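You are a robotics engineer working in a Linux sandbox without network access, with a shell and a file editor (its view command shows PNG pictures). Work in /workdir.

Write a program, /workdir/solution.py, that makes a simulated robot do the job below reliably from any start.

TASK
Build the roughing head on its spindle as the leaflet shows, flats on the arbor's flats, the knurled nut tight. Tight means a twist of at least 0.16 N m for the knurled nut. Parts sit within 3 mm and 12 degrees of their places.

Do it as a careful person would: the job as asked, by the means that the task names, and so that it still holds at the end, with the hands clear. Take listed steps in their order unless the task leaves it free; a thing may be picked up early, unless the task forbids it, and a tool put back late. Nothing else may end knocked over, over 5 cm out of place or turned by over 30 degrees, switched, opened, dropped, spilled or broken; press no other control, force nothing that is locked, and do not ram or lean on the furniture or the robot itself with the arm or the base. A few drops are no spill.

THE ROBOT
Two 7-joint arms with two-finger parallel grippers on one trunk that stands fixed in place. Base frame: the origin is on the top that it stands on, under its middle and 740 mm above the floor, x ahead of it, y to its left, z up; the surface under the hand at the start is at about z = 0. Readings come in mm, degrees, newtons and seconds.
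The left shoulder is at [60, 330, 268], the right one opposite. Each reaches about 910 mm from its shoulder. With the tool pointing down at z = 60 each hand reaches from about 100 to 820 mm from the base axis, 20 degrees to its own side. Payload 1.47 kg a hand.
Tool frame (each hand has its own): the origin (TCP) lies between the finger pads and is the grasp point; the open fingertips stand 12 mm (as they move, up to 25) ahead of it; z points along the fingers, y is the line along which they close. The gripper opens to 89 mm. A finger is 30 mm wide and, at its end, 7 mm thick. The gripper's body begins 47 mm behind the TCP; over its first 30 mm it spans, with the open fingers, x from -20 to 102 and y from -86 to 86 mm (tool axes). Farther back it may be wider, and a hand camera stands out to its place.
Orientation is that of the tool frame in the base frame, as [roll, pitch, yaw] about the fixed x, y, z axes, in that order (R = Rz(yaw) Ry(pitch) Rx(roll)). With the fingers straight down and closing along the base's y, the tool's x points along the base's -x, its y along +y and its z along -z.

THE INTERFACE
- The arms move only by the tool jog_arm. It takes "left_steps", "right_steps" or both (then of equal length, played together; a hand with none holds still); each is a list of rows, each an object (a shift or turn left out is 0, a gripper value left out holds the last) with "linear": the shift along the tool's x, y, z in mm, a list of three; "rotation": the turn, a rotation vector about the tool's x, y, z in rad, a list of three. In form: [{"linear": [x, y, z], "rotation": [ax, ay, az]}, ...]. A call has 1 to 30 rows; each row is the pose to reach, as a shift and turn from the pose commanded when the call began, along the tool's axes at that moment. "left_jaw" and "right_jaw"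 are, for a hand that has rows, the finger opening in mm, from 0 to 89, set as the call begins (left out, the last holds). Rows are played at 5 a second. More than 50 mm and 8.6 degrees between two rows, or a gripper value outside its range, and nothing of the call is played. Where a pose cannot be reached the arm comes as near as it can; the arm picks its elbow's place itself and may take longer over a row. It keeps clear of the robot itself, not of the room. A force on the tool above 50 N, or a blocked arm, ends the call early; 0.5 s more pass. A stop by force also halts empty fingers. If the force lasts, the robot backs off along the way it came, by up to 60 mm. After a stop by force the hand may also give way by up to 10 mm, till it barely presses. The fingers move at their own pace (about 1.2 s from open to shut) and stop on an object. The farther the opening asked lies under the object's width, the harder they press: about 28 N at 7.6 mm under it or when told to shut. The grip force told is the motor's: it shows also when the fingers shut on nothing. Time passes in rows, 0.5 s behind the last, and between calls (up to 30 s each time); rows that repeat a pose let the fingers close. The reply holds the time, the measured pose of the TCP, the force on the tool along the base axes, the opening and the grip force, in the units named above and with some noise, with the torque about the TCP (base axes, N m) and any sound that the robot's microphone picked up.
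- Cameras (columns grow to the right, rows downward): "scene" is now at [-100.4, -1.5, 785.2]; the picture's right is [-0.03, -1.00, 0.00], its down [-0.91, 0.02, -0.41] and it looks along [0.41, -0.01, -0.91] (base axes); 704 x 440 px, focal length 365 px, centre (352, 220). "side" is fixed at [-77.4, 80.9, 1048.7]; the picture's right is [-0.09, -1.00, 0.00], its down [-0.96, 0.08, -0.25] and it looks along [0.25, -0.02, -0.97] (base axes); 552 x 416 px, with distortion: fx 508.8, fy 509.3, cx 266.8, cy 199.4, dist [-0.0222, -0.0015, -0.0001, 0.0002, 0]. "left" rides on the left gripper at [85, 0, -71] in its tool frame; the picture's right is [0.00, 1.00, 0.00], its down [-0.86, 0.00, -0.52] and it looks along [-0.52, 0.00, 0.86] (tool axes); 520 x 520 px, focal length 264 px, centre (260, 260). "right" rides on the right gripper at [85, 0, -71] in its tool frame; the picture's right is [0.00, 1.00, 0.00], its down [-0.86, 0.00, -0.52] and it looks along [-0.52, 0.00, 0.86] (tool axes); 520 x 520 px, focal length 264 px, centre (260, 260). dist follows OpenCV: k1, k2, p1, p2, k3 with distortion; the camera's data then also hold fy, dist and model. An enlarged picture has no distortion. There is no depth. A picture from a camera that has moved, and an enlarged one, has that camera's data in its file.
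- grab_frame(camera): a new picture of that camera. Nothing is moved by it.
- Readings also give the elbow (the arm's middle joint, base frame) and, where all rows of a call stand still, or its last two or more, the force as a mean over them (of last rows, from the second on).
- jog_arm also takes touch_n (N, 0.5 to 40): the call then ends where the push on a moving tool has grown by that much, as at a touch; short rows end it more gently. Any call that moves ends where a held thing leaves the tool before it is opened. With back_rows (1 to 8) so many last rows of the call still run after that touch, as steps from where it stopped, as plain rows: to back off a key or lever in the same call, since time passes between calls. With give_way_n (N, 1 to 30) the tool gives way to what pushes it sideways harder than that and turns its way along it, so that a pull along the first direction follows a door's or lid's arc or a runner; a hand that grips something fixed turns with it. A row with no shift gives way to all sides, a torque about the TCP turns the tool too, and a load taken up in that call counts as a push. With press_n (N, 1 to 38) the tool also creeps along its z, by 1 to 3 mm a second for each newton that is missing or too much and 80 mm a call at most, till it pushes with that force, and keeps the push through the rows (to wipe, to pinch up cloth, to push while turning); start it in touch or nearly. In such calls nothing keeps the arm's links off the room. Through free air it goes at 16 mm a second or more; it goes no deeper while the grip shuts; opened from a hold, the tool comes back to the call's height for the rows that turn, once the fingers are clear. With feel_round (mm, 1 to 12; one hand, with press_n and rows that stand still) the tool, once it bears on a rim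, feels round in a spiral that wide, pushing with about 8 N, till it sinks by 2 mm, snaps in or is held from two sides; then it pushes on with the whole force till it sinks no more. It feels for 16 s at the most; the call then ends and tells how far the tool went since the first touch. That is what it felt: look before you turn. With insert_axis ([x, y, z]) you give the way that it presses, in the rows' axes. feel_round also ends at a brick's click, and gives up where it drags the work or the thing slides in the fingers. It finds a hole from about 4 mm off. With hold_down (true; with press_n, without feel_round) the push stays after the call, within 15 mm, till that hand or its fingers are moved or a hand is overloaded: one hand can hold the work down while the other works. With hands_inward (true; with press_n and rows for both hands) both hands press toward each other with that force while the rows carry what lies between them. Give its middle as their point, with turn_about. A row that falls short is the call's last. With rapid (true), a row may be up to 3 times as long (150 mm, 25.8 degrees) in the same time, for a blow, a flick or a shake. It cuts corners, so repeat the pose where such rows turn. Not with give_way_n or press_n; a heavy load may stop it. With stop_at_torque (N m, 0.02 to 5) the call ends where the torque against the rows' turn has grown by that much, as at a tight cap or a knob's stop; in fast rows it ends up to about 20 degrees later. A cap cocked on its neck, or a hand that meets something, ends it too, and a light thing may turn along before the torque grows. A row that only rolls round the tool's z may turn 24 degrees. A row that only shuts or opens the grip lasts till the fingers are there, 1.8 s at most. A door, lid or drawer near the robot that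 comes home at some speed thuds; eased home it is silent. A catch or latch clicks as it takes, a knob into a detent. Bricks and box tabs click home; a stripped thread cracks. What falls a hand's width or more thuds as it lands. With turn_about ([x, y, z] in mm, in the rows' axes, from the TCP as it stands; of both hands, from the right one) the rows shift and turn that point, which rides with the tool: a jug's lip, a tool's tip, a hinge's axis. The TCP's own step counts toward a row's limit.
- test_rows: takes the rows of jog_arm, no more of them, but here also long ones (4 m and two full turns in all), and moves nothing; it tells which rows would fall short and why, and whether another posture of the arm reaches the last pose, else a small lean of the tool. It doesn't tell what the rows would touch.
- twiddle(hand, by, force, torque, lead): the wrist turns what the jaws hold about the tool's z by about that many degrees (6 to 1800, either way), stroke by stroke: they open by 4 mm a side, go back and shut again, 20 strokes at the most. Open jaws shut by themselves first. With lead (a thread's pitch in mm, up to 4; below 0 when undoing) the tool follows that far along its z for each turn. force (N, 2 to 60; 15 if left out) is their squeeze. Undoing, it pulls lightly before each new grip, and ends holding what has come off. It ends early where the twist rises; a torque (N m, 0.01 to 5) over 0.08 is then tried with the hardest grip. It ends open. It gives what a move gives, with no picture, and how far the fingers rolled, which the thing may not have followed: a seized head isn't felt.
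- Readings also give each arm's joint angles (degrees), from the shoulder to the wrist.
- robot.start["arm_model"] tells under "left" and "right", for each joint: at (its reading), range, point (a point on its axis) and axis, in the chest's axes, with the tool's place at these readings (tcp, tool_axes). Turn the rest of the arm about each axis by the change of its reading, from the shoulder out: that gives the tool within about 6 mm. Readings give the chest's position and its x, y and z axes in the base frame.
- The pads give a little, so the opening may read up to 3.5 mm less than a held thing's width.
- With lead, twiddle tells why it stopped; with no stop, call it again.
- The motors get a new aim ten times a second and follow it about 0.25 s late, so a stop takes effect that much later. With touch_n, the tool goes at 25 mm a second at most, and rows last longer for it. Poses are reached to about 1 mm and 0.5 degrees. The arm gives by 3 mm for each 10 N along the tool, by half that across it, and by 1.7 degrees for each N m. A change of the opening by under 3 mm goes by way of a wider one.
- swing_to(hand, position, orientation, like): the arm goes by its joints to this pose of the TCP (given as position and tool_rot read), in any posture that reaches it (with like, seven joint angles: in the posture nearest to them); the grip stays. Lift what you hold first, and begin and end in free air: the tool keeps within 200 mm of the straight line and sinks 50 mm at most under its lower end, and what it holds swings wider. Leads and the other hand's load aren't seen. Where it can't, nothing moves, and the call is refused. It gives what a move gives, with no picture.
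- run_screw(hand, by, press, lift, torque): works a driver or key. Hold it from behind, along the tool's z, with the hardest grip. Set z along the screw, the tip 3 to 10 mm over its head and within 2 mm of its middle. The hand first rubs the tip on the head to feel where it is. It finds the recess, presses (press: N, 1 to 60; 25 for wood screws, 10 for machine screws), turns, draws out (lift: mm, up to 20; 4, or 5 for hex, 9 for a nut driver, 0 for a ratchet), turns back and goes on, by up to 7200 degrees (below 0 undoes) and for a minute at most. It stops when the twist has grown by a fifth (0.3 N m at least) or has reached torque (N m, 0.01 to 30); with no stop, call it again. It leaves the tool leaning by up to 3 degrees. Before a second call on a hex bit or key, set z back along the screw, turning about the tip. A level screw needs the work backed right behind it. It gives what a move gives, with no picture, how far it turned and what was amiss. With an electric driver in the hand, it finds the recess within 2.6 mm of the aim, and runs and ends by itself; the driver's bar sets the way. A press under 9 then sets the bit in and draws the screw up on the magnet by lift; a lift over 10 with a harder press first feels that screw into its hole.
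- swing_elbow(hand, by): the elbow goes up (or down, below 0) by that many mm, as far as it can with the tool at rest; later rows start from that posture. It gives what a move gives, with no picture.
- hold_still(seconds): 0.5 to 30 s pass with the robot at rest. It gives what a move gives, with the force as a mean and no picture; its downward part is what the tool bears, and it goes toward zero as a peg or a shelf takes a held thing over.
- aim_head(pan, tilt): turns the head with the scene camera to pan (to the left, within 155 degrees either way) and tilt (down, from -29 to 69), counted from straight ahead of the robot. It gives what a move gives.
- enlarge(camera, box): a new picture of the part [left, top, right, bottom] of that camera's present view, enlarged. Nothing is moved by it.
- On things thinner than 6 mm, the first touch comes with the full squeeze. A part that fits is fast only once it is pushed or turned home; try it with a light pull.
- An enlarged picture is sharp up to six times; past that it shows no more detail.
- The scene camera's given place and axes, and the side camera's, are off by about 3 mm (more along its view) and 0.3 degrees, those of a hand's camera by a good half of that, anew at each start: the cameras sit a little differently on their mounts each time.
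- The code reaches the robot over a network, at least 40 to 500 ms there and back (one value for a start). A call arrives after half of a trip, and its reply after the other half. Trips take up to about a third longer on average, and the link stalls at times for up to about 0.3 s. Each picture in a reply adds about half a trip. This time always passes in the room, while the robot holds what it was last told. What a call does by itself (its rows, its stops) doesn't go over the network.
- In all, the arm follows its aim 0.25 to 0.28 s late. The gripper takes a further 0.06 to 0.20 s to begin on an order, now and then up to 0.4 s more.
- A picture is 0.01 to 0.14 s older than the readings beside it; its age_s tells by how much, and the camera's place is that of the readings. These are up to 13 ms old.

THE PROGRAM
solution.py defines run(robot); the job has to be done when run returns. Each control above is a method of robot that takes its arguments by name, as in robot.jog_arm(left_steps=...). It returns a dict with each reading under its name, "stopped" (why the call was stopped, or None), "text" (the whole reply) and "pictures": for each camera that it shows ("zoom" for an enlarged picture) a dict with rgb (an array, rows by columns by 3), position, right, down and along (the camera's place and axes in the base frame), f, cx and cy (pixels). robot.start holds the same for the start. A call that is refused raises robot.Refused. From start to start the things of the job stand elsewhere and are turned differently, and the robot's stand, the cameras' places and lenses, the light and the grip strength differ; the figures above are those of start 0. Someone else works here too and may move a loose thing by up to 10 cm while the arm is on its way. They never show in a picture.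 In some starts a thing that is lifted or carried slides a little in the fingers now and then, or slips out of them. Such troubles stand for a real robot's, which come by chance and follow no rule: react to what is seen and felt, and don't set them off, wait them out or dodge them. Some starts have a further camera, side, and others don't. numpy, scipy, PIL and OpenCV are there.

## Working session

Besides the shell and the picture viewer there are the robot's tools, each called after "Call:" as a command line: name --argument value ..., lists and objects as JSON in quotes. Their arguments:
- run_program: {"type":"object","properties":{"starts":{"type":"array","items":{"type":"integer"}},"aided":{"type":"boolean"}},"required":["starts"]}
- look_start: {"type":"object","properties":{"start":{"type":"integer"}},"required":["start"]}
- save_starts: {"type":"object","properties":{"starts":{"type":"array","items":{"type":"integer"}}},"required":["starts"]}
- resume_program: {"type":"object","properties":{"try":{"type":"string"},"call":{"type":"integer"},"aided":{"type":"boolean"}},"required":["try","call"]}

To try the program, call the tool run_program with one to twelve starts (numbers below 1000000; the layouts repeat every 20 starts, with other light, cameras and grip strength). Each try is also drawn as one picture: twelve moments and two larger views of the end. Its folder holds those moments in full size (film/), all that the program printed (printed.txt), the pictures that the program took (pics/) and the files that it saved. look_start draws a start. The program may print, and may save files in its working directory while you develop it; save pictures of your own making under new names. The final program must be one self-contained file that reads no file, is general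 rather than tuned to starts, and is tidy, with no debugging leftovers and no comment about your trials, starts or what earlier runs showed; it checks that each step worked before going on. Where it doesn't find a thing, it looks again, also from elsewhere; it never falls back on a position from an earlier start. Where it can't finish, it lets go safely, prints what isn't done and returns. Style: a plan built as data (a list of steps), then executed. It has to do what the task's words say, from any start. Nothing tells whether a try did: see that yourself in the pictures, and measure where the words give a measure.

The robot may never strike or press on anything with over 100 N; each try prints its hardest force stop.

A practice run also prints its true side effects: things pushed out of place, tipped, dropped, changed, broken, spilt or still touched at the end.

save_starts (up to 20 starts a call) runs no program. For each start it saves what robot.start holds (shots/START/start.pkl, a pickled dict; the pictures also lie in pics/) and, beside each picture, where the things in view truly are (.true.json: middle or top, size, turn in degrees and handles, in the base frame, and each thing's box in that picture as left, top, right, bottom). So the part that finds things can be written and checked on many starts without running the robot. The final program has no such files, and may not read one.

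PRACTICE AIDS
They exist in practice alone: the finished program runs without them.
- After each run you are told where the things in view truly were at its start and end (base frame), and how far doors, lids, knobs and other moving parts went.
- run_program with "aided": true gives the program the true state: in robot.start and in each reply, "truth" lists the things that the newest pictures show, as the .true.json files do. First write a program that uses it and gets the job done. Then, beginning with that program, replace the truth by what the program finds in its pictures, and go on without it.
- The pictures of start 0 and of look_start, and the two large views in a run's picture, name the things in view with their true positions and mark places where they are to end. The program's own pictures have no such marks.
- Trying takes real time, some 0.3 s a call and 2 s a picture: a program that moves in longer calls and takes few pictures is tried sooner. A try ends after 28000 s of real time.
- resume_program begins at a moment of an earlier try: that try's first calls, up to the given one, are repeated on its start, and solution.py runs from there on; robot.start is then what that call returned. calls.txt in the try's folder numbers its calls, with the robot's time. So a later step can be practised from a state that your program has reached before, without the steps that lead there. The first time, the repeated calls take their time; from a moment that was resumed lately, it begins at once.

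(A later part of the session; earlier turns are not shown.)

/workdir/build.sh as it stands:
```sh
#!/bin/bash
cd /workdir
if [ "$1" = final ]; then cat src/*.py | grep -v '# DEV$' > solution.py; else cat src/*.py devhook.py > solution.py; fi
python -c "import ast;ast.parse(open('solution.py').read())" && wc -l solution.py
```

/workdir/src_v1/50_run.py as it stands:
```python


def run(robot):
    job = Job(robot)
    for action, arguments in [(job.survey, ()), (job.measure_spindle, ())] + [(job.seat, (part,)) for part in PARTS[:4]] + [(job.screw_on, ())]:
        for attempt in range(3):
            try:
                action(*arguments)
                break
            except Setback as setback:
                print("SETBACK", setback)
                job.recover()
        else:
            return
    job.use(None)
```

```bash
cd /workdir && cat src/14_edges.py src/16_fit.py
```

```text
# ------------------------------------------------------------------ fitting outlines to pictures
# An outline is an array (n, 2, 3): points on a thing's edges, each with a second one just along the edge.

def arc(radius, z, count, start=0.0, end=360.0, centre=(0.0, 0.0)):
    angles = start + (np.arange(count) + 0.5) * (end - start) / count
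    return at_height(centre, z) + radius * heading(angles[:, None] + [0.0, 0.2])


def line(start, end, count):
    shares = (np.arange(count)[:, None] + [0.5, 0.51]) / count
    return np.array(start) + shares[..., None] * np.subtract(end, start)


def edge_normals(pixels):
    along = pixels[..., 1, :] - pixels[..., 0, :]
    return along[..., ::-1] * [1, -1] / (np.linalg.norm(along, axis=-1, keepdims=True) + 1e-9)


def nearest_edges(view, pixels, reach):
    """Across each outline point: the picture's edge, its normal, and whether there is one."""
    normals = edge_normals(pixels)
    offsets = np.arange(-reach - 1.0, reach + 1.01, 0.5)
    across = pixels[:, :1] + offsets[:, None] * normals[:, None]
    along = normals[:, None, ::-1] * [1, -1]
    profile = sum(cv2.remap(view.smooth, (across + k * along).astype(np.float32), None, cv2.INTER_CUBIC)
                  for k in (-2, -1, 0, 1, 2)) / 5
    slope = np.linalg.norm(profile[:, 2:] - profile[:, :-2], axis=-1)
    peaks = (slope[:, 1:-1] >= slope[:, :-2]) & (slope[:, 1:-1] >= slope[:, 2:])
    merit = np.sqrt(slope[:, 1:-1]) * peaks * np.exp(-(offsets[2:-2] / reach) ** 2)
    best, rows = merit.argmax(1) + 1, np.arange(len(pixels))
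    before, top, after = (slope[rows, best + k] for k in (-1, 0, 1))
    offset = offsets[best + 1] + 0.25 * np.clip((after - before) / (2 * top - before - after + 1e-6), -1, 1)
    found = (merit.max(1) > 1.5) & view.shows(pixels[:, 0], reach + 3)
    return pixels[:, 0] + offset[:, None] * normals, normals, found


def edge_support(view, outlines, shifts, grain):
    """For each of the outlines, moved by each of the shifts: from 0 to 1, how well it lies along edges."""
    blur = 0.6 * grain * view.f / np.linalg.norm(outlines[0][0, 0] - view.camera.origin)
    soft = cv2.GaussianBlur(view.log, (0, 0), max(blur, 0.8))
    dx, dy = (cv2.Sobel(soft, cv2.CV_32F, *way) * max(blur, 0.8) / 8 for way in ((1, 0), (0, 1)))
    slope = np.sqrt((dx * dx + dy * dy).sum(-1))
    doubled = np.dstack([(dx * dx - dy * dy).sum(-1), (2 * dx * dy).sum(-1)]) / (slope * (slope + 0.05) + 1e-9)[..., None]
    support = []
    for outline in outlines:
        nx, ny = edge_normals(view.pixels(outline)).T
        pixels = np.clip(view.pixels(outline[:, 0] + shifts[:, None]), -9.0, 9999.0).astype(np.float32)
        found = cv2.remap(doubled.astype(np.float32), pixels, None, cv2.INTER_LINEAR)
        support.append(np.maximum(found[..., 0] * (nx * nx - ny * ny) + found[..., 1] * 2 * nx * ny, 0).mean(1))
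    return np.array(support)


def level_shifts(reach, step, heights=(0.0,)):
    span = np.arange(-reach, reach + step / 2, step)
    return np.stack(np.meshgrid(span, span, heights), -1).reshape(-1, 3)


def fit_outlines(views, project, guess, spread, reaches):
    """Adjusts the values so that the outlines, as project(values) draws them in each view, lie on edges.

    Returns the values and, for each view, which outline points met an edge."""
    values = guess = np.array(guess, float)
    for reach in reaches:
        edges = [nearest_edges(view, pixels, reach) for view, pixels in zip(views, project(values))]

        def gaps(trial):
            return [((pixels[:, 0] - edge) * normals).sum(-1)
                    for pixels, (edge, normals, _) in zip(project(trial), edges)]

        def misfit(trial):
            gap = np.concatenate([gap[found] for gap, (_, _, found) in zip(gaps(trial), edges)])
            soft = max(0.6, reach / 6)
            return np.r_[np.sign(gap) * soft * np.sqrt(np.log1p((gap / soft) ** 2)), (trial - guess) / spread]

        values = least_squares(misfit, values, x_scale=spread, max_nfev=15).x
    return values, [found & (np.abs(gap) < 1.5) for gap, (_, _, found) in zip(gaps(values), edges)]


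# ------------------------------------------------------------------ measuring a part
# A part's frame lies in the middle of its top face, with x along the flats of its bore.

BORE_RADIUS, BORE_FLAT, NUT_BORE = 6.55, 5.1, 4.3


def bore_outline(part):
    if not part.keyed:
        return arc(NUT_BORE, 0, 32)
    corner = np.degrees(np.arcsin(BORE_FLAT / BORE_RADIUS)) - 5
    x = np.sqrt(BORE_RADIUS ** 2 - BORE_FLAT ** 2) - 0.5
    return np.concatenate([arc(BORE_RADIUS, 0, 8, end - corner, end + corner) for end in (0, 180)]
                          + [line((-x, y, 0), (x, y, 0), 8) for y in (-BORE_FLAT, BORE_FLAT)])


def along_flats(view, frame):
    """The frame turned so that the bore's flats, averaged along its x, come out sharpest."""
    across = np.arange(-0.8, 0.81, 0.05)
    strips = table_grid(np.arange(-3.4, 3.41, 0.1), np.r_[across - BORE_FLAT, across + BORE_FLAT], 0.0)
    turned = [frame @ Frame.level([0, 0, 0], yaw) for yaw in np.arange(-9, 9.1, 0.25)]
    profiles = np.array([view.colours(trial.outer(strips))[0].mean(0) for trial in turned])
    sharpness = (np.diff(profiles.reshape(len(turned), 2, -1, 3), axis=2) ** 2).sum((2, 3))
    return turned[np.sqrt(sharpness).sum(1).argmax()]


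def fit_part(view, part, about, reach, heights=(0.0,)):
    """The part's frame, looked for within `reach` of a frame and at these heights over it, or None."""
    face, bore = arc(part.face, 0, 48), bore_outline(part)
    shifts = level_shifts(reach, 0.7, heights) @ about.axes.T
    rims = edge_support(view, [about.outer(face)], shifts, 0.7)[0]
    likely = np.argsort(-rims)[:300]
    yaws = np.arange(0, 180, 7.5) if part.keyed else [0.0]
    turned = [about @ Frame.level([0, 0, 0], yaw) for yaw in yaws]
    support = rims[likely] + edge_support(view, [frame.outer(bore) for frame in turned], shifts[likely], 0.7)
    k, n = np.unravel_index(support.argmax(), support.shape)
    rough, outline = turned[k].shifted(shifts[likely[n]]), np.concatenate([face, bore])
    grain = view.f / np.linalg.norm(rough.origin - view.camera.origin)
    change, (met,) = fit_outlines([view], lambda change: [view.pixels(rough.nudged(change).outer(outline))], np.zeros(6),
                                  np.array([2, 2, 3, 3, 3, 8]),
                                  [max(3.0, grain * mm) for mm in (1.0, 0.6, 0.35, 0.25)])
    fit_part.last = (rough.nudged(change), outline, met, support.max())  # DEV
    if met[:len(face)].mean() < 0.45 or met[len(face):].mean() < 0.55:
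        return None
    return along_flats(view, rough.nudged(change)) if part.keyed else rough.nudged(change)


def fit_lying_part(view, part, place):
    """The frame of a part that lies about here on the table, or None."""
    frame = fit_part(view, part, Frame.level(place, 0), 11)
    if frame and abs(frame.origin[2] - part.height) < 5:
        ray = frame.origin - view.camera.origin
        return Frame.level(frame.origin + ray * (part.height - frame.origin[2]) / ray[2], frame.yaw)
    return frame


# ------------------------------------------------------------------ measuring the spindle

SHOULDER, ARBOR_TIP = 117.0, 133.8      # heights where the flats end and where the thread ends
THREAD_START = 126.5                    # the nut's underside where its thread takes
THREAD_PITCH = 1.25
NUT_TORQUE = 0.28                       # N m, with a margin over the 0.16 that counts as tight


def spindle_outline(eye):
    """The spindle's edges that show from a point in its frame."""
    pieces = [arc(21.8, 56.2, 30, bearing(eye) + 100, bearing(eye) + 260), arc(11.55, 70.0, 30), arc(2.95, ARBOR_TIP, 16)]
    for side in (-1, 1):
        pieces += [line((-55, 43.9 * side, 7.8), (55, 43.9 * side, 7.8), 16),
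                   line((58.95 * side, -40, 7.8), (58.95 * side, 40, 7.8), 12)]
        pieces += [arc(4.75, 9.7, 12, centre=(48.8 * side, y)) for y in (-33.85, 33.85)]
    outline = np.concatenate(pieces)
    start = outline[:, :1]
    x, y, z = np.moveaxis(start + np.linspace(0.003, 0.6, 120)[:, None] * (eye - start), -1, 0)
    hidden = (np.abs(x) < 34) & (np.abs(y) < 31) & (z < 36)
    for radius, top, above in ((21, 57, 60), (25, 60, 40), (11, 69, 69), (6.5, 132, 100)):
        hidden |= (np.hypot(x, y) < radius) & (z < top) & (start[..., 2] < above)
    return outline[~hidden.any(1)]


def fit_spindle(views, rough):
    """From views all round the bare spindle: its frame and how the camera sits on its mount, or None."""
    outlines = [spindle_outline(rough.inner(view.told.origin)) for view in views]
    shifts, yaws = level_shifts(15, 1.0), np.arange(-12, 12.1, 1.5)
    turned = [rough @ Frame.level([0, 0, 0], yaw) for yaw in yaws]
    support = np.array([edge_support(view, [frame.outer(outline) for frame in turned], shifts, 1.0)
                        for view, outline in zip(views, outlines)])
    k = support.max(2).sum(0).argmax()
    seen = [turned[k].shifted(shift) for shift in shifts[support[:, k].argmax(1)]]
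    marks = [view.pixels(frame.outer(outline[:, 0])) for view, frame, outline in zip(views, seen, outlines)]

    def project(values):
        frame = Frame.level(at_height(values, 0), values[2])
        return [view.pixels(frame.outer(outline), view.told.nudged(values[3:])) for view, outline in zip(views, outlines)]

    guess = np.r_[np.mean([frame.origin for frame in seen], 0)[:2], seen[0].yaw, np.zeros(6)]
    spread = np.array([5, 5, 3, 2, 2, 2, 0.25, 0.25, 0.25])
    guess = least_squares(lambda values: np.r_[np.concatenate([(pixels[:, 0] - mark).ravel() / 20 for pixels, mark in zip(
        project(values), marks)]), values[3:] / spread[3:]], guess, x_scale=spread).x
    values, met = fit_outlines(views, project, guess, spread, (7, 5, 4, 3, 3))
    fit_spindle.last = (values, met, project(values))  # DEV
    if min(share.mean() for share in met) < 0.55:
        return None
    return Frame.level(at_height(values, 0), values[2]), values[3:]


def height_on_arbor(view, part, spindle):
    """How high the underside of this part is on the arbor, or None if its top face doesn't show there."""
    towards = bearing(view.camera.origin - spindle.origin)
    heights = np.arange(part.seat - 4, ARBOR_TIP + 2, 0.25)
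    radii = [part.face] if part.keyed else [part.face, NUT_BORE]
    rims = [np.concatenate([arc(radius, part.height, 60, towards - 155, towards + 155, middle) for radius in radii])
            for middle in spindle.origin + np.linspace(-0.8, 0.8, 5)[:, None] * heading(towards + 90)]
    face = arc(part.face - 3, part.height, 24, towards - 140, towards + 140, spindle.origin)[:, 0]
    _, blue, red = shades(view.colours(face + UP * heights[:, None, None])[0] - np.median(view.log, (0, 1)))
    tinted = np.hypot(blue - part.tint[0], red - part.tint[1]) < 0.3 + 0.3 * np.hypot(*part.tint)
    support = edge_support(view, rims, UP * heights[:, None], 0.5).max(0) * (tinted.mean(1) > 0.7)
    height_on_arbor.last = heights[support.argmax()], support.max(), support[np.abs(heights - heights[support.argmax()]) > 3].max()  # DEV
    return heights[support.argmax()] if support.max() > 0.2 else None
```

```bash
cd /workdir && cat src/20_room.py src/30_arm.py
```

```text
# ------------------------------------------------------------------ the hand and what stands in its way

CARRY_HEIGHT = 185.0        # the TCP's height at which a held part clears the arbor
WRIST = 247.0               # from the TCP back to the wrist
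NEAREST, FARTHEST = 220.0, 750.0        # the wrist's reach from its arm's base
OPEN_GROUND = np.array([330.0, 0.0, 0.0])       # where neither arm is near the robot's body


def fingertips(opening):
    """How far the fingertips stand ahead of the TCP."""
    return np.interp(opening, (30, 36, 44, 58, 70, 89), (25.1, 24.6, 23.8, 21.5, 18.6, 12.7))


def hand_points(opening):
    tip = fingertips(opening)
    fingers = [(x, side * (opening / 2 + out), tip - back) for side in (-1, 1) for x in (-15, 0, 15)
               for out, back in ((0, 0), (8, 0), (12, 25), (26, 45))]
    links = [(x, y, z) for x in (-20, 0, 20) for y in np.linspace(-86, 86, 9) for z in (-47, -77)]
    body = [(x, y, z) for x in (-40, 40) for y in np.linspace(-62, 62, 7) for z in (-77, -120)]
    camera = [(x, y, z) for x in (62, 82, 102) for y in (-21, 0, 21) for z in (-57, -78, -100)]
    wrist = [(*60 * heading(a)[:2], z) for a in range(0, 360, 45) for z in (-170, -WRIST)]
    return np.array(fingers + links + body + camera + wrist, float)


def hand_pose(point, yaw, lean=0.0):
    """The tool pointing down, its x towards `yaw`, with its top leaning that way."""
    return Frame(np.array(point, float), turn(UP * yaw) @ turn([0, lean, 0]) @ np.diag([1.0, -1.0, -1.0]))


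def grasp_pose(part, top, yaw, lean=0.0):
    """The tool with its fingertips just over the underside of a part whose top face's middle is given."""
    hand, off_middle = hand_pose([0, 0, 0], yaw, lean), 0.27 * lean
    tip_height = (1.0 if part.keyed else 3.0) + (15 - off_middle) * np.sin(np.radians(lean))
    return hand.shifted(top + UP * (tip_height - part.height) - hand.outer([off_middle, 0, fingertips(2 * part.radius)]))


def drawn_back(pose, height):
    """The pose drawn back along the fingers till the TCP is at this height."""
    return pose.shifted(pose.axes[:, 2] * (height - pose.origin[2]) / pose.axes[2, 2])


@dataclass
class Block:
    frame: Frame
    half: tuple
    rounding: float = 0.0       # of its upright edges

    @staticmethod
    def post(place, radius, top):
        return Block(Frame.level(at_height(place, 0), 0), (radius, radius, top), radius)

    def distance(self, points):
        beyond = np.abs(self.frame.inner(points)) - self.half
        flat, above = beyond[..., :2] + self.rounding, beyond[..., 2]
        aside = np.linalg.norm(np.maximum(flat, 0), axis=-1) + np.minimum(flat.max(-1), 0) - self.rounding
        return np.hypot(np.maximum(aside, 0), np.maximum(above, 0)) + np.minimum(np.maximum(aside, above), 0)


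def clearance(blocks, poses, opening):
    points = np.concatenate([pose.outer(hand_points(opening)) for pose in poses])
    return min(block.distance(points).min() for block in blocks)


def spindle_blocks(spindle, built):
    posts = [(24, 60), (13, ARBOR_TIP)] + [(part.radius + 1, part.seat + part.height) for part in built]
    return [Block(spindle, (60, 45, 11)), Block(spindle, (34, 31, 36))] + [Block.post(spindle.origin, *post) for post in posts]


def leaflet_block(leaflet):
    length = BOARD_TOP / np.cos(np.radians(BOARD_LEAN))
    return Block(leaflet.nudged([0, 0, 0, 0, BOARD_LEAN, 0]).nudged([15, 0, length / 2, 0, 0, 0]),
                 (20, BOARD_HALF_WIDTH + 10, length / 2 + 5))


def wall_block(leaflet, spindle):
    """The bench's back wall stands behind the leaflet, square to the spindle's plate."""
    yaw = leaflet.yaw + wrap(spindle.yaw - leaflet.yaw, 90)
    return Block(Frame.level(leaflet.origin + (BOARD_DEPTH - 10 + 500) * heading(yaw), yaw), (500, 2000, 2000))


def find_bins(view, height=72.0, step=5.0):
    """Blue bins on the table: the picture is blue both at their foot and at their rim."""
    xs, ys = np.arange(-150, 800, step), np.arange(-800, 800, step)
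    blue = True
    for z in (5.0, height - 10):
        colours, seen = view.colours(table_grid(xs, ys, z))
        blue = blue & seen & (colours[..., 2] - colours[..., 0] > 0.65) & (colours[..., 2] - colours[..., 1] > 0.3)
    count, labels = cv2.connectedComponents(cv2.morphologyEx(blue.astype(np.uint8), cv2.MORPH_CLOSE, np.ones((3, 3))))
    patches = [table_grid(xs, ys, 0.0)[labels == k][:, :2].astype(np.float32) for k in range(1, count)]
    boxes = [cv2.minAreaRect(patch) for patch in patches if len(patch) * step ** 2 > 3500]
    return [Block(Frame.level(at_height(middle, 0), yaw), (size[0] / 2 + 8, size[1] / 2 + 8, height))
            for middle, size, yaw in boxes]


# ------------------------------------------------------------------ an arm

FELL_SHORT = "the arm fell short"


class Setback(Exception):
    """Something went wrong that another try may put right."""


class Arm:
    """An arm that works with its elbow up and its wrist near the middle of its range."""

    MOST_TWIST = 150.0      # of the tool's x against the direction from the arm's base

    def __init__(self, robot, name):
        self.robot, self.name, self.reply = robot, name, robot.start
        self.side = 1 if name == "left" else -1
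        self.base = at_height(np.add(robot.start["chest position"], robot.start["arm_model"][name]["point"][0]), 0)
        self.camera = View(robot.start["pictures"][name])
        self.lens = self.tool.inverse() @ self.camera.told
        self.mount = np.zeros(6)
        self.rest = None

    def reading(self, key):
        return self.reply[f"{self.name}_{key}"]

    @property
    def tool(self):
        axes = Rotation.from_euler("xyz", self.reading("tool_rot"), degrees=True).as_matrix()
        return Frame(np.array(self.reading("position"), float), axes)

    def azimuth(self, point):
        return bearing(point - self.base)

    def twist(self, pose):
        return wrap(pose.yaw - self.azimuth(pose.origin))

    def spans(self, pose):
        return NEAREST <= apart(pose.outer([0, 0, -WRIST]), self.base) <= FARTHEST and abs(self.twist(pose)) <= self.MOST_TWIST

    def call(self, control, **arguments):
        """Works a control and tells why it stopped, if it did."""
        self.reply = getattr(self.robot, control)(**arguments)
        return self.reply["stopped"]

    def rows(self, way):
        steps = [self.tool.inverse() @ pose for pose in way]
        return {f"{self.name}_steps": [{"linear": step.origin.tolist(),
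                                        "rotation": Rotation.from_matrix(step.axes).as_rotvec().tolist()} for step in steps]}

    def way(self, start, goal, stride=42.0):
        """Poses on the straight line to the goal, but round the robot's body and never through the wrist's end stop."""
        shares = np.linspace(0, 1, 401)[:, None]

        def blend(measure):
            return (1 - shares) * measure(start) + shares * measure(goal)

        points = blend(lambda pose: pose.origin)
        for centre, radius in ((np.zeros(3), 190.0), (self.base * [1, -1, 1], 260.0), (self.base, NEAREST)):
            least = blend(lambda pose: min(radius, apart(pose.origin, centre)))
            out = (points - centre) * [1, 1, 0]
            points += out * np.maximum(least / np.linalg.norm(out, axis=1, keepdims=True) - 1, 0)
        out = points - self.base
        tilts = blend(lambda pose: Rotation.from_matrix(turn(-UP * pose.yaw) @ pose.axes @ hand_pose(UP, 0).axes).as_rotvec())
        turns = Rotation.from_rotvec(UP * (bearing(out.T)[:, None] + blend(self.twist)), degrees=True) * Rotation.from_rotvec(tilts)
        effort = np.r_[0, np.cumsum(np.maximum(np.linalg.norm(np.diff(out, axis=0), axis=1) / stride,
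                                               np.degrees((turns[:-1].inv() * turns[1:]).magnitude()) / 6.5) + 1e-6)]
        marks = np.searchsorted(effort, np.linspace(0, effort[-1], int(effort[-1]) + 2)[1:] - 1e-9)
        return [Frame(self.base + out[k], turns[int(k)].as_matrix() @ hand_pose(UP, 0).axes) for k in marks]

    def reaches(self, *poses):
        """Whether the arm can go through these poses in turn."""
        way = [pose for start, goal in zip((self.tool, *poses), poses) for pose in self.way(start, goal)]
        picks = np.unique(np.linspace(0, len(way) - 1, 30).round().astype(int))
        try:
            return "fall short" not in self.robot.test_rows(**self.rows([way[k] for k in picks]))["text"]
        except self.robot.Refused:
            return False

    def follow(self, way, jaw=None, **options):
        """Goes through the poses and tells why it stopped, if it did."""
        if jaw is not None:
            options[f"{self.name}_jaw"] = float(jaw)
        for first in range(0, len(way), 24):
            rows = way[first:first + 24]
            stopped = self.call("jog_arm", **self.rows(rows), **options)
            if stopped and "left the tool" in stopped:
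                raise Setback("the part slipped out of the fingers")
            if stopped:
                return stopped
            if "press_n" not in options and not self.tool.resembles(rows[-1], 6, 4):
                return FELL_SHORT
        return None

    def move(self, goal, jaw=None):
        stopped = self.follow(self.way(self.tool, goal), jaw)
        if stopped == FELL_SHORT:
            stopped = self.follow(self.way(self.tool, goal), jaw)
        if stopped:
            raise Setback(f"the {self.name} hand didn't get to its place: {stopped}")

    def shift_to(self, point):
        """Goes straight to a point without turning, and tells why it stopped, if it did."""
        rows = int(np.linalg.norm(point - self.tool.origin) / 42) + 1
        return self.follow([Frame(step, self.tool.axes) for step in np.linspace(self.tool.origin, point, rows + 1)[1:]])

    def settle(self, goal, tolerance):
        """Goes to the goal and takes out what is left of the error."""
        for _ in range(3):
            if np.linalg.norm(self.tool.origin - goal.origin) > tolerance:
                self.move(goal)

    def press(self, force, seconds, **options):
        return self.follow([self.tool] * int(5 * seconds), press_n=force, **options)

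    def feel_along(self, goal, force, stride):
        """Goes towards the goal till the tool meets something, and tells whether it stopped short."""
        return self.follow(self.way(self.tool, goal, stride), touch_n=force)

    def set_jaw(self, opening):
        self.follow([self.tool] * 3, opening)
        return self.reading("opening")

    def rise(self, height=CARRY_HEIGHT):
        """Draws the hand back up, and unwinds a wrist that is more than half a turn from straight ahead."""
        goal = drawn_back(self.tool, height).origin
        for _ in range(5):
            if self.tool.origin[2] < height - 6 and self.shift_to(goal) == FELL_SHORT and self.tool.origin[2] > 60:
                goal = goal + 35 * heading(bearing(OPEN_GROUND - goal))
        if self.tool.origin[2] < height - 6:
            raise Setback(f"the {self.name} hand can't rise")
        roll = self.side * self.reading("joint angles")[6]
        if abs(roll - self.twist(self.tool)) > 180:
            self.follow([self.tool.nudged([0, 0, 0, 0, 0, np.sign(roll) * turned]) for turned in range(15, 151, 15)])

    def swing(self, pose):
        """Goes by the joints into the working posture, and tells whether it got there."""
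        like = [-self.side * self.azimuth(pose.origin), -40, 0, 110, 0, 110, self.side * self.twist(pose)]
        angles = Rotation.from_matrix(pose.axes).as_euler("xyz", degrees=True)
        try:
            self.call("swing_to", hand=self.name, position=pose.origin.tolist(), orientation=angles.tolist(),
                      like=[float(angle) for angle in like])
        except self.robot.Refused:
            return False
        return np.linalg.norm(self.tool.origin - pose.origin) < 10

    def look(self, point=None, radius=0.0):
        """A picture from the hand's camera: the whole one, or enlarged to this radius round a point."""
        if point is None:
            return View(self.robot.grab_frame(camera=self.name)["pictures"][self.name], self.mount)
        camera, size = (self.tool @ self.lens).nudged(self.mount), self.camera.rgb.shape[0]
        width = int(np.clip(2 * radius * self.camera.f / max(camera.inner(point)[2], 1.0), size / 6 + 1, size))
        left, top = np.clip(self.camera.pixels(point, camera) - width / 2, 0, size - width).astype(int).tolist()
        zoom = self.robot.enlarge(camera=self.name, box=[left, top, left + width, top + width])
        return View(zoom["pictures"]["zoom"], self.mount)
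```

```bash
cd /workdir && cat src/40_job.py src/50_run.py
```

```text
# ------------------------------------------------------------------ the work

class Job:
    """What is known of the bench, and the things that the robot does on it."""

    def __init__(self, robot):
        self.robot = robot
        self.arms = [Arm(robot, "left"), Arm(robot, "right")]
        self.arm = self.fitter = None       # the arm at work, and the one that builds the head
        self.leaflet = self.spindle = None
        self.furniture = []
        self.places = {}        # the middle of each loose part's top face
        self.misses = []        # (part, place) where a close look found no such part
        self.false_spindles = []
        self.tried_grasps = []
        self.held = None        # the part in the hand, and its frame in the tool's
        self.built = []

    # ---- getting about

    def other(self, arm):
        return self.arms[arm is self.arms[0]]

    def obstacles(self, but=None):
        parts = [Block.post(place, part.radius + 2, part.height) for part, place in self.places.items() if part != but]
        trunk = [Block.post((0, 0), 58, 700), Block(Frame.level([20, 0, 110], 0), (58, 35, 35))]
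        return self.furniture + spindle_blocks(self.spindle, self.built) + parts + trunk + [Block.post(arm.base, 68, 330) for arm in self.arms]

    def travel(self, goal, jaw=None):
        """Takes the working hand to a pose at carrying height or above, over the leaflet if need be."""
        arm = self.arm
        arm.rise()
        if clearance(self.furniture, arm.way(arm.tool, goal), 89) < min(15, clearance(self.furniture, [arm.tool, goal], 89) - 1):
            arm.rise(BOARD_TOP + 70)
            arm.move(drawn_back(goal, max(BOARD_TOP + 70, goal.origin[2])))
        arm.move(goal, jaw)

    def use(self, arm):
        """Puts this arm to work, or none, and the other to rest."""
        if self.arm not in (None, arm) and not self.arm.tool.resembles(self.arm.rest, 10, 5):
            self.travel(self.arm.rest)
        self.arm = arm

    def rest_poses(self, arm):
        """Poses up and out of the way that an arm can swing to without passing near the wall."""
        start = np.array([apart(arm.tool.origin, arm.base), arm.azimuth(arm.tool.origin)])
        for radius, outward, height in ((380, 55, 480), (380, 80, 480), (300, 55, 500), (200, 20, 580), (200, 0, 580),
                                        (200, -20, 580), (200, -35, 580), (200, -50, 580)):
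            sweep = [arm.base + r * heading(a) + UP * height for r, a in np.linspace(start, (radius, arm.side * outward), 8)[2:]]
            if min(block.distance(np.array(sweep)).min() for block in self.furniture) > 125:
                yield hand_pose(sweep[-1], arm.side * outward)

    def rest_arms(self):
        """Brings both arms into their working posture, up and out of the way."""
        for arm in self.arms:
            spot = arm.base + min(apart(arm.tool.origin, arm.base), 320.0) * heading(arm.azimuth(arm.tool.origin))
            arm.shift_to(at_height(arm.tool.origin, max(arm.tool.origin[2], 400)))
            arm.shift_to(at_height(spot, 470))
        for arm in self.arms * 2:
            arm.rest = arm.rest or next((pose for pose in self.rest_poses(arm) if arm.swing(pose)), None)
        if any(arm.rest is None for arm in self.arms):
            raise Setback("an arm didn't get into its working posture")

    # ---- finding things

    def head_view(self):
        return View(self.robot.grab_frame(camera="scene")["pictures"]["scene"])

    def head_views(self):
        """Pictures with the head turned this way and that."""
        pan, tilt = self.robot.start["head pan, tilt"]
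        views = []
        for aim in ((pan + 35, 55), (pan - 35, 55), (pan, tilt)):
            self.robot.aim_head(pan=float(aim[0]), tilt=float(aim[1]))
            views.append(self.head_view())
        return views

    def hand_views(self):
        """Pictures from both hands, from high over the bench."""
        views = []
        for arm in self.arms:
            for azimuth in arm.side * np.array([20, -25, -65]):
                pose = hand_pose(arm.base + 380 * heading(azimuth) + UP * 360, azimuth, -12)
                if clearance(self.furniture, [pose], 89) > 30:
                    self.use(arm)
                    if arm.reaches(pose):
                        self.travel(pose, 89)
                        views.append(arm.look())
        return views

    def find_fixtures(self, views):
        score, leaflet = find_leaflet(views)
        spindles = [spindle for fit, spindle in find_spindles(views) if fit > 0.3
                    and leaflet.inner(spindle.origin)[0] < -60
                    and all(apart(spindle.origin, place) > 30 for place in self.false_spindles)]
        if score < 0.4 or not spindles:
            return False
        self.leaflet, self.spindle = leaflet, spindles[0]
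        self.furniture = [leaflet_block(leaflet), wall_block(leaflet, self.spindle)]
        return True

    def ruled_out(self, part, grid):
        """Where on the table this part can't lie, or has twice been looked for in vain."""
        out = within(grid, (0, 0), 58) | (np.abs(self.spindle.inner(grid)[..., :2]) < (64, 49)).all(-1)
        out |= (self.leaflet.inner(grid)[..., 0] > -5) & (np.abs(self.leaflet.inner(grid)[..., 1]) < BOARD_HALF_WIDTH + 15)
        for block in self.furniture[1:]:
            out |= block.distance(grid) < 8
        for arm in self.arms:
            out |= within(grid, arm.base, 75)
        for other, place in self.places.items():
            if part == NUT and other != NUT:
                out |= within(grid, place, other.radius + 5)
        return out | (sum(within(grid, place, 15) for other, place in self.misses if other == part) > 1)

    def hidden(self, view, grid):
        """Where the leaflet or the head hides the table from a camera."""
        board = self.furniture[0]
        eye, spots = board.frame.inner(view.camera.origin), board.frame.inner(grid)
        share = (-15 - eye[0]) / (spots[..., :1] - eye[0] + 1e-6)
        out = (share[..., 0] > 0) & (share[..., 0] < 1) & (np.abs(eye + share * (spots - eye))[..., 1:] < board.half[1:]).all(-1)
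        eye = view.camera.origin
        for part in self.built:
            scale = (eye[2] - SIGHT_HEIGHT) / (eye[2] - part.seat - part.height / 2)
            out |= within(grid, eye + scale * (self.spindle.origin - eye), scale * part.radius)
        return out

    def sight(self, views, parts, least, **where):
        """Notes where these parts lie, and where others clearly lie now. Returns those that don't show."""
        missing, loose = [], [part for part in PARTS if part in parts or part in self.places]
        for group in ([part for part in loose if part.keyed], [part for part in loose if not part.keyed]):
            found = sight_parts(views, group, self.ruled_out, self.hidden, **where) if group else {}
            for part, (score, place) in found.items():
                if score > (least if part in parts else 0.75):
                    self.places[part] = at_height(place, part.height)
                elif part in parts:
                    missing.append(part)
        return missing

    def sight_near(self, part, place):
        """Looks for a part round about a place under the working hand, and tells whether it shows."""
        area = (place[0] - 150, place[0] + 150, place[1] - 150, place[1] + 150)
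        return not self.sight([self.arm.look(place, 150)], [part], 0.1, area=area)

    def forget(self, part):
        self.misses.append((part, self.places.pop(part)))

    def search(self, parts):
        """Looks for parts all over the bench: with the head, then from many places with the hands as well."""
        self.use(None)
        parts = self.sight([self.head_view()], parts, 0.45)
        if parts:
            parts = self.sight(self.head_views() + self.hand_views(), parts, 0.1)
        if parts:
            self.misses.clear()
            raise Setback(f"the {parts[0].name} is nowhere to be seen")

    def survey(self):
        """Finds the leaflet, the spindle and the parts, and picks the arm that builds the head."""
        views = [View(self.robot.start["pictures"][name]) for name in ("scene", "left", "right")]
        if not self.find_fixtures(views) and not self.find_fixtures(views[1:] + self.head_views()):
            raise Setback("the spindle or the leaflet is nowhere to be seen")
        if any(arm.rest is None for arm in self.arms):
            self.rest_arms()
        views.append(self.head_view())
        self.furniture += find_bins(views[-1])
        missing = self.sight(views, PARTS, 0.6)
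        if missing:
            self.search(missing)

        def burden(arm):
            beyond = sum(apart(place, arm.base) > FARTHEST or apart(place, self.other(arm).base) < 215 for place in self.places.values())
            return beyond + abs(apart(self.spindle.origin, arm.base) - 430) / 250

        self.fitter = min(self.arms, key=burden)

    def measure_spindle(self):
        """Looks at the bare spindle from all round, which also tells how the camera sits on the hand."""
        arm, views = self.fitter, []
        self.use(arm)
        for twists in ((-110, -85, -60), (-35, -20), (35, 20), (110, 85, 60)):
            poses = [hand_pose(at_height(self.spindle.origin, 198), arm.azimuth(self.spindle.origin) + twist) for twist in twists]
            pose = next((pose for pose in poses if clearance(self.furniture, [pose], 89) > 20 and arm.reaches(pose)), None)
            if pose:
                self.travel(pose, 89)
                views.append(arm.look(at_height(self.spindle.origin, 45), 92))
        fit = fit_spindle(views, self.spindle) if len(views) > 2 else None
        if fit is None:
            self.false_spindles.append(self.spindle.origin)
            self.use(None)
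            self.find_fixtures(self.head_views() + views)
            raise Setback("the spindle didn't show clearly")
        self.spindle, arm.mount = fit

    # ---- picking up and putting down

    def choose_grasp(self, part):
        """Puts an arm to work and returns the yaw and lean that take a part with most room to spare, or None."""
        place, blocks, opening = self.places[part], self.obstacles(but=part), 2 * part.radius + 20
        options = []
        for arm, lean, twist in product(self.arms, (0, 8, 14, 20, 26, 32), range(-140, 141, 10)):
            yaw = arm.azimuth(place) + twist
            pose = grasp_pose(part, place, yaw, lean)
            room = clearance(blocks, [pose, drawn_back(pose, 100), drawn_back(pose, CARRY_HEIGHT)], opening)
            if arm.spans(pose) and room > -3:
                crowding = max(20 - room, 0) / 2 + max(6 - room, 0) * 3 + max(280 - apart(place, self.other(arm).base), 0) / 8
                detour = 12 * (arm is not self.fitter or lean > 0)
                repeats = sum(pose.resembles(tried, 12, 25) for tried in self.tried_grasps)
                options.append((abs(twist) / 30 + lean / 3 + crowding + detour + 6 * repeats, arm, yaw, lean, pose))
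        for _, arm, yaw, lean, pose in sorted(options, key=lambda option: option[0])[:80]:
            self.use(arm)
            if arm.reaches(drawn_back(pose, CARRY_HEIGHT), pose):
                self.tried_grasps.append(pose)
                return yaw, lean
        return None

    def approach(self, part):
        """Brings a hand just over a part, wherever that now lies. Returns the part's frame, the grasp and its lean."""
        for _ in range(8):
            if part not in self.places:
                self.search([part])
            choice = self.choose_grasp(part)
            arm, place = self.arm, self.places[part]
            if choice:
                self.travel(drawn_back(grasp_pose(part, place, *choice), CARRY_HEIGHT), 2 * part.radius + 20)
            if not choice or not self.sight_near(part, place):
                self.forget(part)
            elif apart(place, self.places[part]) < 15:
                place = self.places[part]
                grasp = grasp_pose(part, place, *choice)
                arm.move(drawn_back(grasp, grasp.origin[2] + 50))
                frame = fit_lying_part(arm.look(place, part.face + 16), part, place)
                if frame:
                    self.places[part] = frame.origin
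                    return frame, grasp_pose(part, frame.origin, *choice), choice[1]
                arm.rise()
                self.forget(part)
                self.sight_near(part, place)
        raise Setback(f"no hand gets a clear view of the {part.name}")

    def grip(self, part, frame, grasp):
        arm = self.arm
        if arm.feel_along(grasp, 7, 8) in (None, FELL_SHORT) and arm.tool.origin[2] > grasp.origin[2] + 3:
            arm.feel_along(grasp, 7, 4)
        if arm.tool.origin[2] > grasp.origin[2] + 3.5:
            raise Setback(f"the fingers didn't get down round the {part.name}")
        arm.settle(grasp, 1.2)
        if not -4.5 < arm.set_jaw(2 * part.radius - 12) - 2 * part.radius < 2:
            raise Setback(f"the fingers didn't get hold of the {part.name}")
        self.places.pop(part, None)
        self.held = part, arm.tool.inverse() @ frame

    def release(self):
        part, self.held = self.held[0], None
        self.arm.set_jaw(2 * part.radius + 16)

    def measure_held(self):
        """Looks how the part sits in the fingers now, and returns its frame in the tool's."""
        arm, (part, frame) = self.arm, self.held
        expected = arm.tool @ frame
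        view = arm.look(expected.origin - 3 * UP, part.face + 14)
        found = fit_part(view, part, expected, 7, np.arange(-12, 4.1, 2))
        if found is None:
            raise Setback(f"the {part.name} doesn't show in the fingers")
        self.held = part, arm.lens @ view.told.inverse() @ found
        return self.held[1]

    def lay(self, pose):
        """Lowers the held part to the table and lets go."""
        arm, (part, frame) = self.arm, self.held
        arm.feel_along(pose.shifted(-UP * 1.0), 4, 3)
        self.places[part] = at_height((arm.tool @ frame).origin, part.height)
        self.release()
        arm.rise()

    def set_down(self):
        """Puts the held part on a free spot where the fitting arm can take it from straight above."""
        arm, part = self.arm, self.held[0]
        blocks, options = self.obstacles(but=part), []
        for spot in [self.spindle.origin + radius * heading(angle) for radius in (130, 170, 210) for angle in range(0, 360, 15)]:
            if 270 < apart(spot, self.fitter.base) < 650 and spot[0] > 150 and abs(spot[1]) < 330 \
                    and min(apart(spot, other.base) for other in self.arms) > 260 and self.leaflet.inner(spot)[0] < -90:
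                room = min(block.distance(spot) for block in blocks) - part.radius
                for twist in range(-90, 91, 30):
                    pose = self.holding_at(spot, self.part_yaw(arm.azimuth(spot) + twist))
                    space = clearance(blocks, [pose], 2 * part.radius + 20)
                    if arm.spans(pose) and space > 5:
                        options.append((apart(spot, arm.tool.origin) / 20 + abs(twist) / 30 - min(room, 50) - min(space, 25), pose))
        for _, pose in sorted(options, key=lambda option: option[0])[:30]:
            if arm.reaches(drawn_back(pose, CARRY_HEIGHT), pose):
                self.travel(drawn_back(pose, CARRY_HEIGHT))
                arm.move(pose.shifted(UP * 25))
                return self.lay(pose)
        raise Setback(f"there is no room to put the {part.name} down")

    def fetch(self, part):
        """Ends with the part in the fitting hand, held from straight above."""
        for _ in range(4):
            frame, grasp, lean = self.approach(part)
            self.grip(part, frame, grasp)
            self.arm.rise()
            if self.arm is self.fitter and not lean:
                return
            self.set_down()
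        raise Setback(f"the {part.name} stays out of the fitting arm's reach")

    # ---- building

    def holding_at(self, place, yaw):
        """The tool's pose that holds the part level, with the middle of its underside at this place."""
        part, frame = self.held
        return Frame.level(place + UP * part.height, yaw) @ frame.inverse()

    def part_yaw(self, tool_yaw):
        return tool_yaw - self.held[1].inverse().yaw

    def over_arbor(self, height, yaw):
        return self.holding_at(self.spindle.origin + UP * height, yaw)

    def held_height(self):
        part, frame = self.held
        return (self.arm.tool @ frame).origin[2] - part.height

    def bring_to_arbor(self):
        """Holds the part just over the arbor's tip, flats in line with the arbor's, and returns its yaw."""
        arm, part, height = self.arm, self.held[0], ARBOR_TIP + 26
        for _ in range(3):
            ahead = self.part_yaw(arm.azimuth(self.spindle.origin))
            yaws = [self.spindle.yaw, self.spindle.yaw + 180] if part.keyed else [ahead + 70, ahead + 40]
            yaw = next((yaw for yaw in sorted(yaws, key=lambda yaw: abs(wrap(yaw - ahead)) * part.keyed)
                        if arm.reaches(self.over_arbor(height, yaw), self.over_arbor(part.seat, yaw))), None)
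            if yaw is None:
                break
            self.travel(self.over_arbor(height, yaw))
            frame = self.measure_held()
            if abs(frame.origin[0]) > 11 or frame.axes[2, 2] > -np.cos(np.radians(12)):
                raise Setback(f"the {part.name} has slid too far in the fingers")
            now = (arm.tool @ frame).yaw
            if abs(wrap(yaw - now, 180)) < 15:
                yaw = now + wrap(yaw - now, 180)
                arm.move(self.over_arbor(ARBOR_TIP + 4, yaw))
                arm.settle(self.over_arbor(ARBOR_TIP + 3, yaw), 0.7)
                return yaw
        raise Setback(f"the arm can't turn the {part.name} to fit the arbor")

    def over_spindle(self, twist, height=CARRY_HEIGHT):
        return hand_pose(self.spindle.origin + UP * height, self.fitter.azimuth(self.spindle.origin) + twist)

    def look_at_arbor(self, part):
        """How high this part's underside is on the arbor, or None if it shows there from neither of two sides."""
        self.use(self.fitter)
        arm, middle = self.arm, self.spindle.origin
        arm.rise()
        twist = arm.twist(arm.tool) if apart(arm.tool.origin, middle) < 10 else 0.0
        for pose in (self.over_spindle(twist), self.over_spindle(twist - np.copysign(50, twist))):
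            if not arm.tool.resembles(pose, 10, 5) or arm.reading("opening") < 2 * part.radius:
                self.travel(pose, 2 * part.radius + 16)
            height = height_on_arbor(arm.look(middle + UP * (part.seat + part.height + ARBOR_TIP) / 2, 48), part, self.spindle)
            if height is not None:
                return height
        return None

    def lift_off(self, part, height):
        """Takes a part that hangs on the arbor off it again."""
        arm, top = self.arm, self.spindle.origin + UP * (height + part.height)
        grasp = grasp_pose(part, top, arm.azimuth(top))
        self.travel(drawn_back(grasp, max(CARRY_HEIGHT, grasp.origin[2] + 25)), 2 * part.radius + 20)
        self.grip(part, Frame.level(top, self.spindle.yaw), grasp)
        if arm.feel_along(self.over_arbor(ARBOR_TIP + 6, self.spindle.yaw), 15, 4):
            self.release()
            raise Setback(f"the {part.name} sticks on the arbor")

    def slide_on(self, part):
        """Takes the held part over the shoulder where the flats begin and down to its seat."""
        arm, yaw = self.arm, self.bring_to_arbor()
        for tweak in (0, 0, 4, -4, 8, -8):
            if tweak:
                arm.move(self.over_arbor(self.held_height() + 3, yaw + tweak))
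            arm.feel_along(self.over_arbor(SHOULDER - 6, yaw + tweak), 5, 2)
            if self.held_height() > SHOULDER - 4:
                arm.press(6, 1)
            if self.held_height() > SHOULDER - 4:
                arm.press(8, 0.6, feel_round=4)
            if self.held_height() <= SHOULDER - 4:
                break
        else:
            raise Setback(f"the {part.name} doesn't go over the arbor's flats")
        for _ in range(3):
            if self.held_height() > part.seat + 1.5:
                arm.press(8, 1 + (self.held_height() - part.seat) / 16)
        self.release()

    def start_nut(self, part):
        """Sets the held nut on the thread and turns it in a little."""
        arm, yaw = self.arm, self.bring_to_arbor()
        arm.feel_along(self.over_arbor(part.seat, yaw), 5, 2)
        arm.press(5, 1)
        if self.held_height() > THREAD_START + 3:
            arm.press(8, 0.6, feel_round=4)
        if self.held_height() > THREAD_START + 3:
            raise Setback("the nut doesn't go over the arbor's tip")
        arm.follow([self.over_arbor(self.held_height(), yaw - turned) for turned in range(7, 141, 7)], press_n=5)
        self.release()

    def put_on(self, part):
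        """Puts a part on the arbor: a flange or wheel down on its seat, the nut on the start of its thread."""
        work, highest = (self.slide_on, part.seat + 2.5) if part.keyed else (self.start_nut, THREAD_START + 2.5)
        height = None if part in self.places else self.look_at_arbor(part)
        if height is None or height > highest:
            if height is None:
                self.fetch(part)
            else:
                self.lift_off(part, height)
            work(part)
            height = self.look_at_arbor(part)
        if height is None or height > highest:
            raise Setback(f"the {part.name} isn't in its place on the arbor")
        self.built.append(part)

    def tighten(self, part):
        """Runs the nut down and tightens it, and checks that it bears on the flange."""
        arm, tight = self.fitter, False
        for _ in range(7):
            height = self.look_at_arbor(part)
            if height is None:
                raise Setback("the nut doesn't show on the arbor")
            if tight and height < part.seat + 2:
                return
            grasp = grasp_pose(part, self.spindle.origin + UP * (height + part.height), self.over_spindle(45).yaw)
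            arm.move(drawn_back(grasp, CARRY_HEIGHT), 2 * part.radius + 16)
            arm.feel_along(grasp, 7, 8)
            arm.settle(grasp, 0.8)
            stopped = arm.call("twiddle", hand=arm.name, by=1800, force=15, torque=NUT_TORQUE, lead=THREAD_PITCH)
            tight = "rose to the torque" in (stopped or "")
        raise Setback("the nut doesn't come tight on the flange")

    def withdraw(self):
        self.use(None)

    # ---- setbacks

    def recover(self):
        """Frees the working hand and lifts it; a part that it still holds is put down on the table."""
        arm = self.arm
        if arm is None:
            return
        if self.held and arm.reading("opening") > 2 * self.held[0].radius - 6:
            arm.rise()
            self.set_down()
        elif self.held:
            part, self.held = self.held[0], None
            arm.rise()
            arm.set_jaw(89)
            self.sight_near(part, at_height(arm.tool.origin, 0))
        elif arm.tool.origin[2] < CARRY_HEIGHT - 5:
            arm.set_jaw(min(arm.reading("opening") + 12, 89))
            arm.rise()

    def let_go(self):
        """Lowers a part that couldn't be put anywhere else right where the hand is."""
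        if self.held:
            frame = self.arm.tool @ self.held[1]
            self.lay(self.holding_at(at_height(frame.origin, 0), frame.yaw))

    def attempt(self, action, *arguments):
        """Does something, and tells whether it worked."""
        try:
            action(self, *arguments)
        except (Setback, self.robot.Refused) as setback:
            print(f"Setback: {setback}")
            return False
        return True


# ------------------------------------------------------------------ the plan

PLAN = [
    ("find the spindle and the parts", Job.survey),
    ("measure the spindle", Job.measure_spindle),
    ("seat the back flange", Job.put_on, BACK_FLANGE),
    ("seat the steel wire wheel", Job.put_on, STEEL_WHEEL),
    ("seat the brass wire wheel", Job.put_on, BRASS_WHEEL),
    ("seat the front flange", Job.put_on, FRONT_FLANGE),
    ("start the knurled nut", Job.put_on, NUT),
    ("tighten the knurled nut", Job.tighten, NUT),
    ("take the hands clear", Job.withdraw),
]
ATTEMPTS = 8
REMEDIES = [Job.recover, Job.recover, Job.recover, Job.let_go]


def run(robot):
    job = Job(robot)
    for number, (_, *work) in enumerate(PLAN):
        for _ in range(ATTEMPTS):
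            if job.attempt(*work):
                break
            any(job.attempt(remedy) for remedy in REMEDIES)
        else:
            job.attempt(Job.withdraw)
            print("Not done: " + "; ".join(step[0] for step in PLAN[number:]))
            return
    print("The roughing head is built and its nut is tight.")
```

```bash
cd /workdir && ./build.sh final && grep -c DEV solution.py; cp solution.py v/final_v1.py; cp -r src src_v2; cat devhook.py brief.sh; ls runs | tail -12
```

```text
1220 solution.py
0


# ================= DEV
import pickle, time, traceback
np.set_printoptions(suppress=True, precision=2, linewidth=200)
LOG = []
import io
BUF = io.StringIO(); _print = print
def print(*a, **k): _print(*a, file=BUF, **k)
_vi = View.__init__
def _view_init(self, picture, mount=np.zeros(6)):
    _vi(self, picture, mount); self.pic, self.mnt = {k: v for k, v in picture.items() if k != 'rgb'}, mount
    self.pic['jpg'] = cv2.imencode('.png', self.rgb)[1]
View.__init__ = _view_init
def _pk(a):
    if isinstance(a, View): return ('view', a.pic, a.mnt)
    if isinstance(a, Frame): return ('frame', a.origin, a.axes)
    if isinstance(a, Part): return ('part', a.name)
    if isinstance(a, (list, tuple)): return [_pk(b) for b in a]
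    return None if callable(a) else a
def _fr(f): return None if f is None else '%s yaw %.1f tilt %s' % (f.origin, f.yaw, np.degrees(f.axes[:2, 2]))
_fp, _fs, _sp = fit_part, fit_spindle, sight_parts
def fit_part(view, part, *a, **k):
    r = _fp(view, part, *a, **k); LOG.append(('fit_part', _pk([view, part, *a]), k, _pk(r))); G, o, met, sup = fit_part.last
    print('   FIT#%d' % (len(LOG) - 1), part.name, _fr(r), 'met %.2f %.2f sup %.2f' % (met[:48].mean(), met[48:].mean(), sup), '' if r else _fr(G)); return r
def fit_spindle(*a):
    r = _fs(*a); LOG.append(('fit_spindle', _pk(a), {}, _pk(r))); x, m, _ = fit_spindle.last
    print('   SPINDLE#%d' % (len(LOG) - 1), _fr(a[1]), x, np.array([k.mean() for k in m])); return r
def sight_parts(views, parts, *a, **k):
    r = _sp(views, parts, *a, **k); LOG.append(('sight', _pk([views, parts]), k, None))
    print('   SIGHT#%d' % (len(LOG) - 1), *['%s %.2f %s' % (p.name[:5], s, q[:2]) for p, (s, q) in r.items()]); return r
_call = Arm.call
N = [0]
def _dev_call(self, control, **a):
    t0 = self.tool; r = _call(self, control, **a); rows = a.get(self.name + '_steps'); err = ''
    if rows:
        e = self.tool.origin - t0.outer(rows[-1]['linear']); err = 'e%s' % e.round(1)
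        if np.abs(e).max() > 6 and not r and 'press_n' not in a: err += ' JOINTS %s' % self.reading('joint angles')
    extra = [l for l in self.reply['text'].split('\n') if l and not l.startswith(('time', 'left_', 'right_', 'chest', 'head p', 'stopped')) and 'joints allow' not in l]
    t = ' '.join(str(x) for x in ['%5.1f %s %s n%d' % (self.reply['time'], self.name[0], control[:5].replace('jog_a', ''), len(rows or ())), *['%s=%g' % (k.replace(self.name + '_', '')[:5], round(v, 2)) for k, v in a.items() if not isinstance(v, (list, str))],
          self.tool.origin.round(1), 'tw%.0f' % self.twist(self.tool), err, 'F%s' % np.round(self.reading('ft_force')).astype(int), 'T%.2f' % self.reading('torque')[2], 'o%.1f' % self.reading('opening'), (r or ''), *extra])
    for x, y in (("the force on the tool changed by as much as was asked; the commanded pose now lies on the row's line, as far along as the tool got", 'TOUCH'), ('; the commanded pose is now the measured one', ''), ('stopped in row', 'STOP'), (' (%s hand)' % self.name, ''), ('the %s tool went since the first touch' % self.name, 'went'), ('it sank and bears again, or is held from two sides', 'SANK')): t = t.replace(x, y)
    print(' ', ' '.join(t.split()).replace('[ ', '['))
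    return r
_ha = height_on_arbor
def height_on_arbor(*a):
    r = _ha(*a); LOG.append(('height', _pk(a), {}, r)); print('   HEIGHT#%d' % (len(LOG) - 1), a[1].name, r, np.array(height_on_arbor.last)); return r
Arm.call = _dev_call
_re = Arm.reaches
def _dev_reaches(self, *p):
    r = _re(self, *p)
    if not r: print('x%s%.0f/%.0f' % (self.name[0], self.twist(p[-1]), np.degrees(np.arccos(min(1, -p[-1].axes[2, 2])))), end=' ')
    return r
Arm.reaches = _dev_reaches
def _trace(name):
    f = getattr(Job, name)
    def g(self, *a, **k):
        name in ('choose_grasp', 'measure_held') or print('>', name, *[getattr(x, 'name', '') for x in a]); before = self.held; r = f(self, *a, **k)
        if name == 'choose_grasp' and r: print('   grasp', self.arm.name, 'yaw %.0f lean %d' % r, self.places[a[0]])
        if name == 'measure_held': print('   held', r.origin, 'was', before[1].origin, 'dyaw %.1f' % wrap((before[1].inverse() @ r).yaw, 180), 'tilt', np.degrees(r.axes[:2, 2]))
        return r
    setattr(Job, name, g)
for _n in 'survey measure_spindle search choose_grasp grip measure_held set_down put_on lift_off recover tighten'.split():
    if hasattr(Job, _n): _trace(_n)
_run = run
def run(robot):
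    try: _run(robot)
    except Exception: print(traceback.format_exc())
    finally:
        pickle.dump(LOG, open('log.pkl', 'wb')); open('trace.txt', 'w').write(BUF.getvalue())
        keep = [l[:110] for l in BUF.getvalue().split('\n') if 'forced' not in l and l.startswith(('DROP', 'Setback', 'Not done', 'The rough', 'Traceback', 'Error')) or 'Error' in l]
        _print('\n'.join(keep), 'cpu %.0f' % time.process_time())
#!/bin/bash
grep -v '^  *[0-9.]* [lr] n[0-9]* \(jaw=[0-9]* \)\?\[[^J]*o[0-9.]*$' runs/$1/trace.txt | sed 's/\(x[lr]-\?[0-9]*\/[0-9]* \)\{6,\}/xxxx /' | cut -c1-${2:-190}
017_start19
017_start4
018_start3
018_start7
019_start21
019_start22
019_start25
019_start27
019_start29
019_start32
019_start37
019_start39
```

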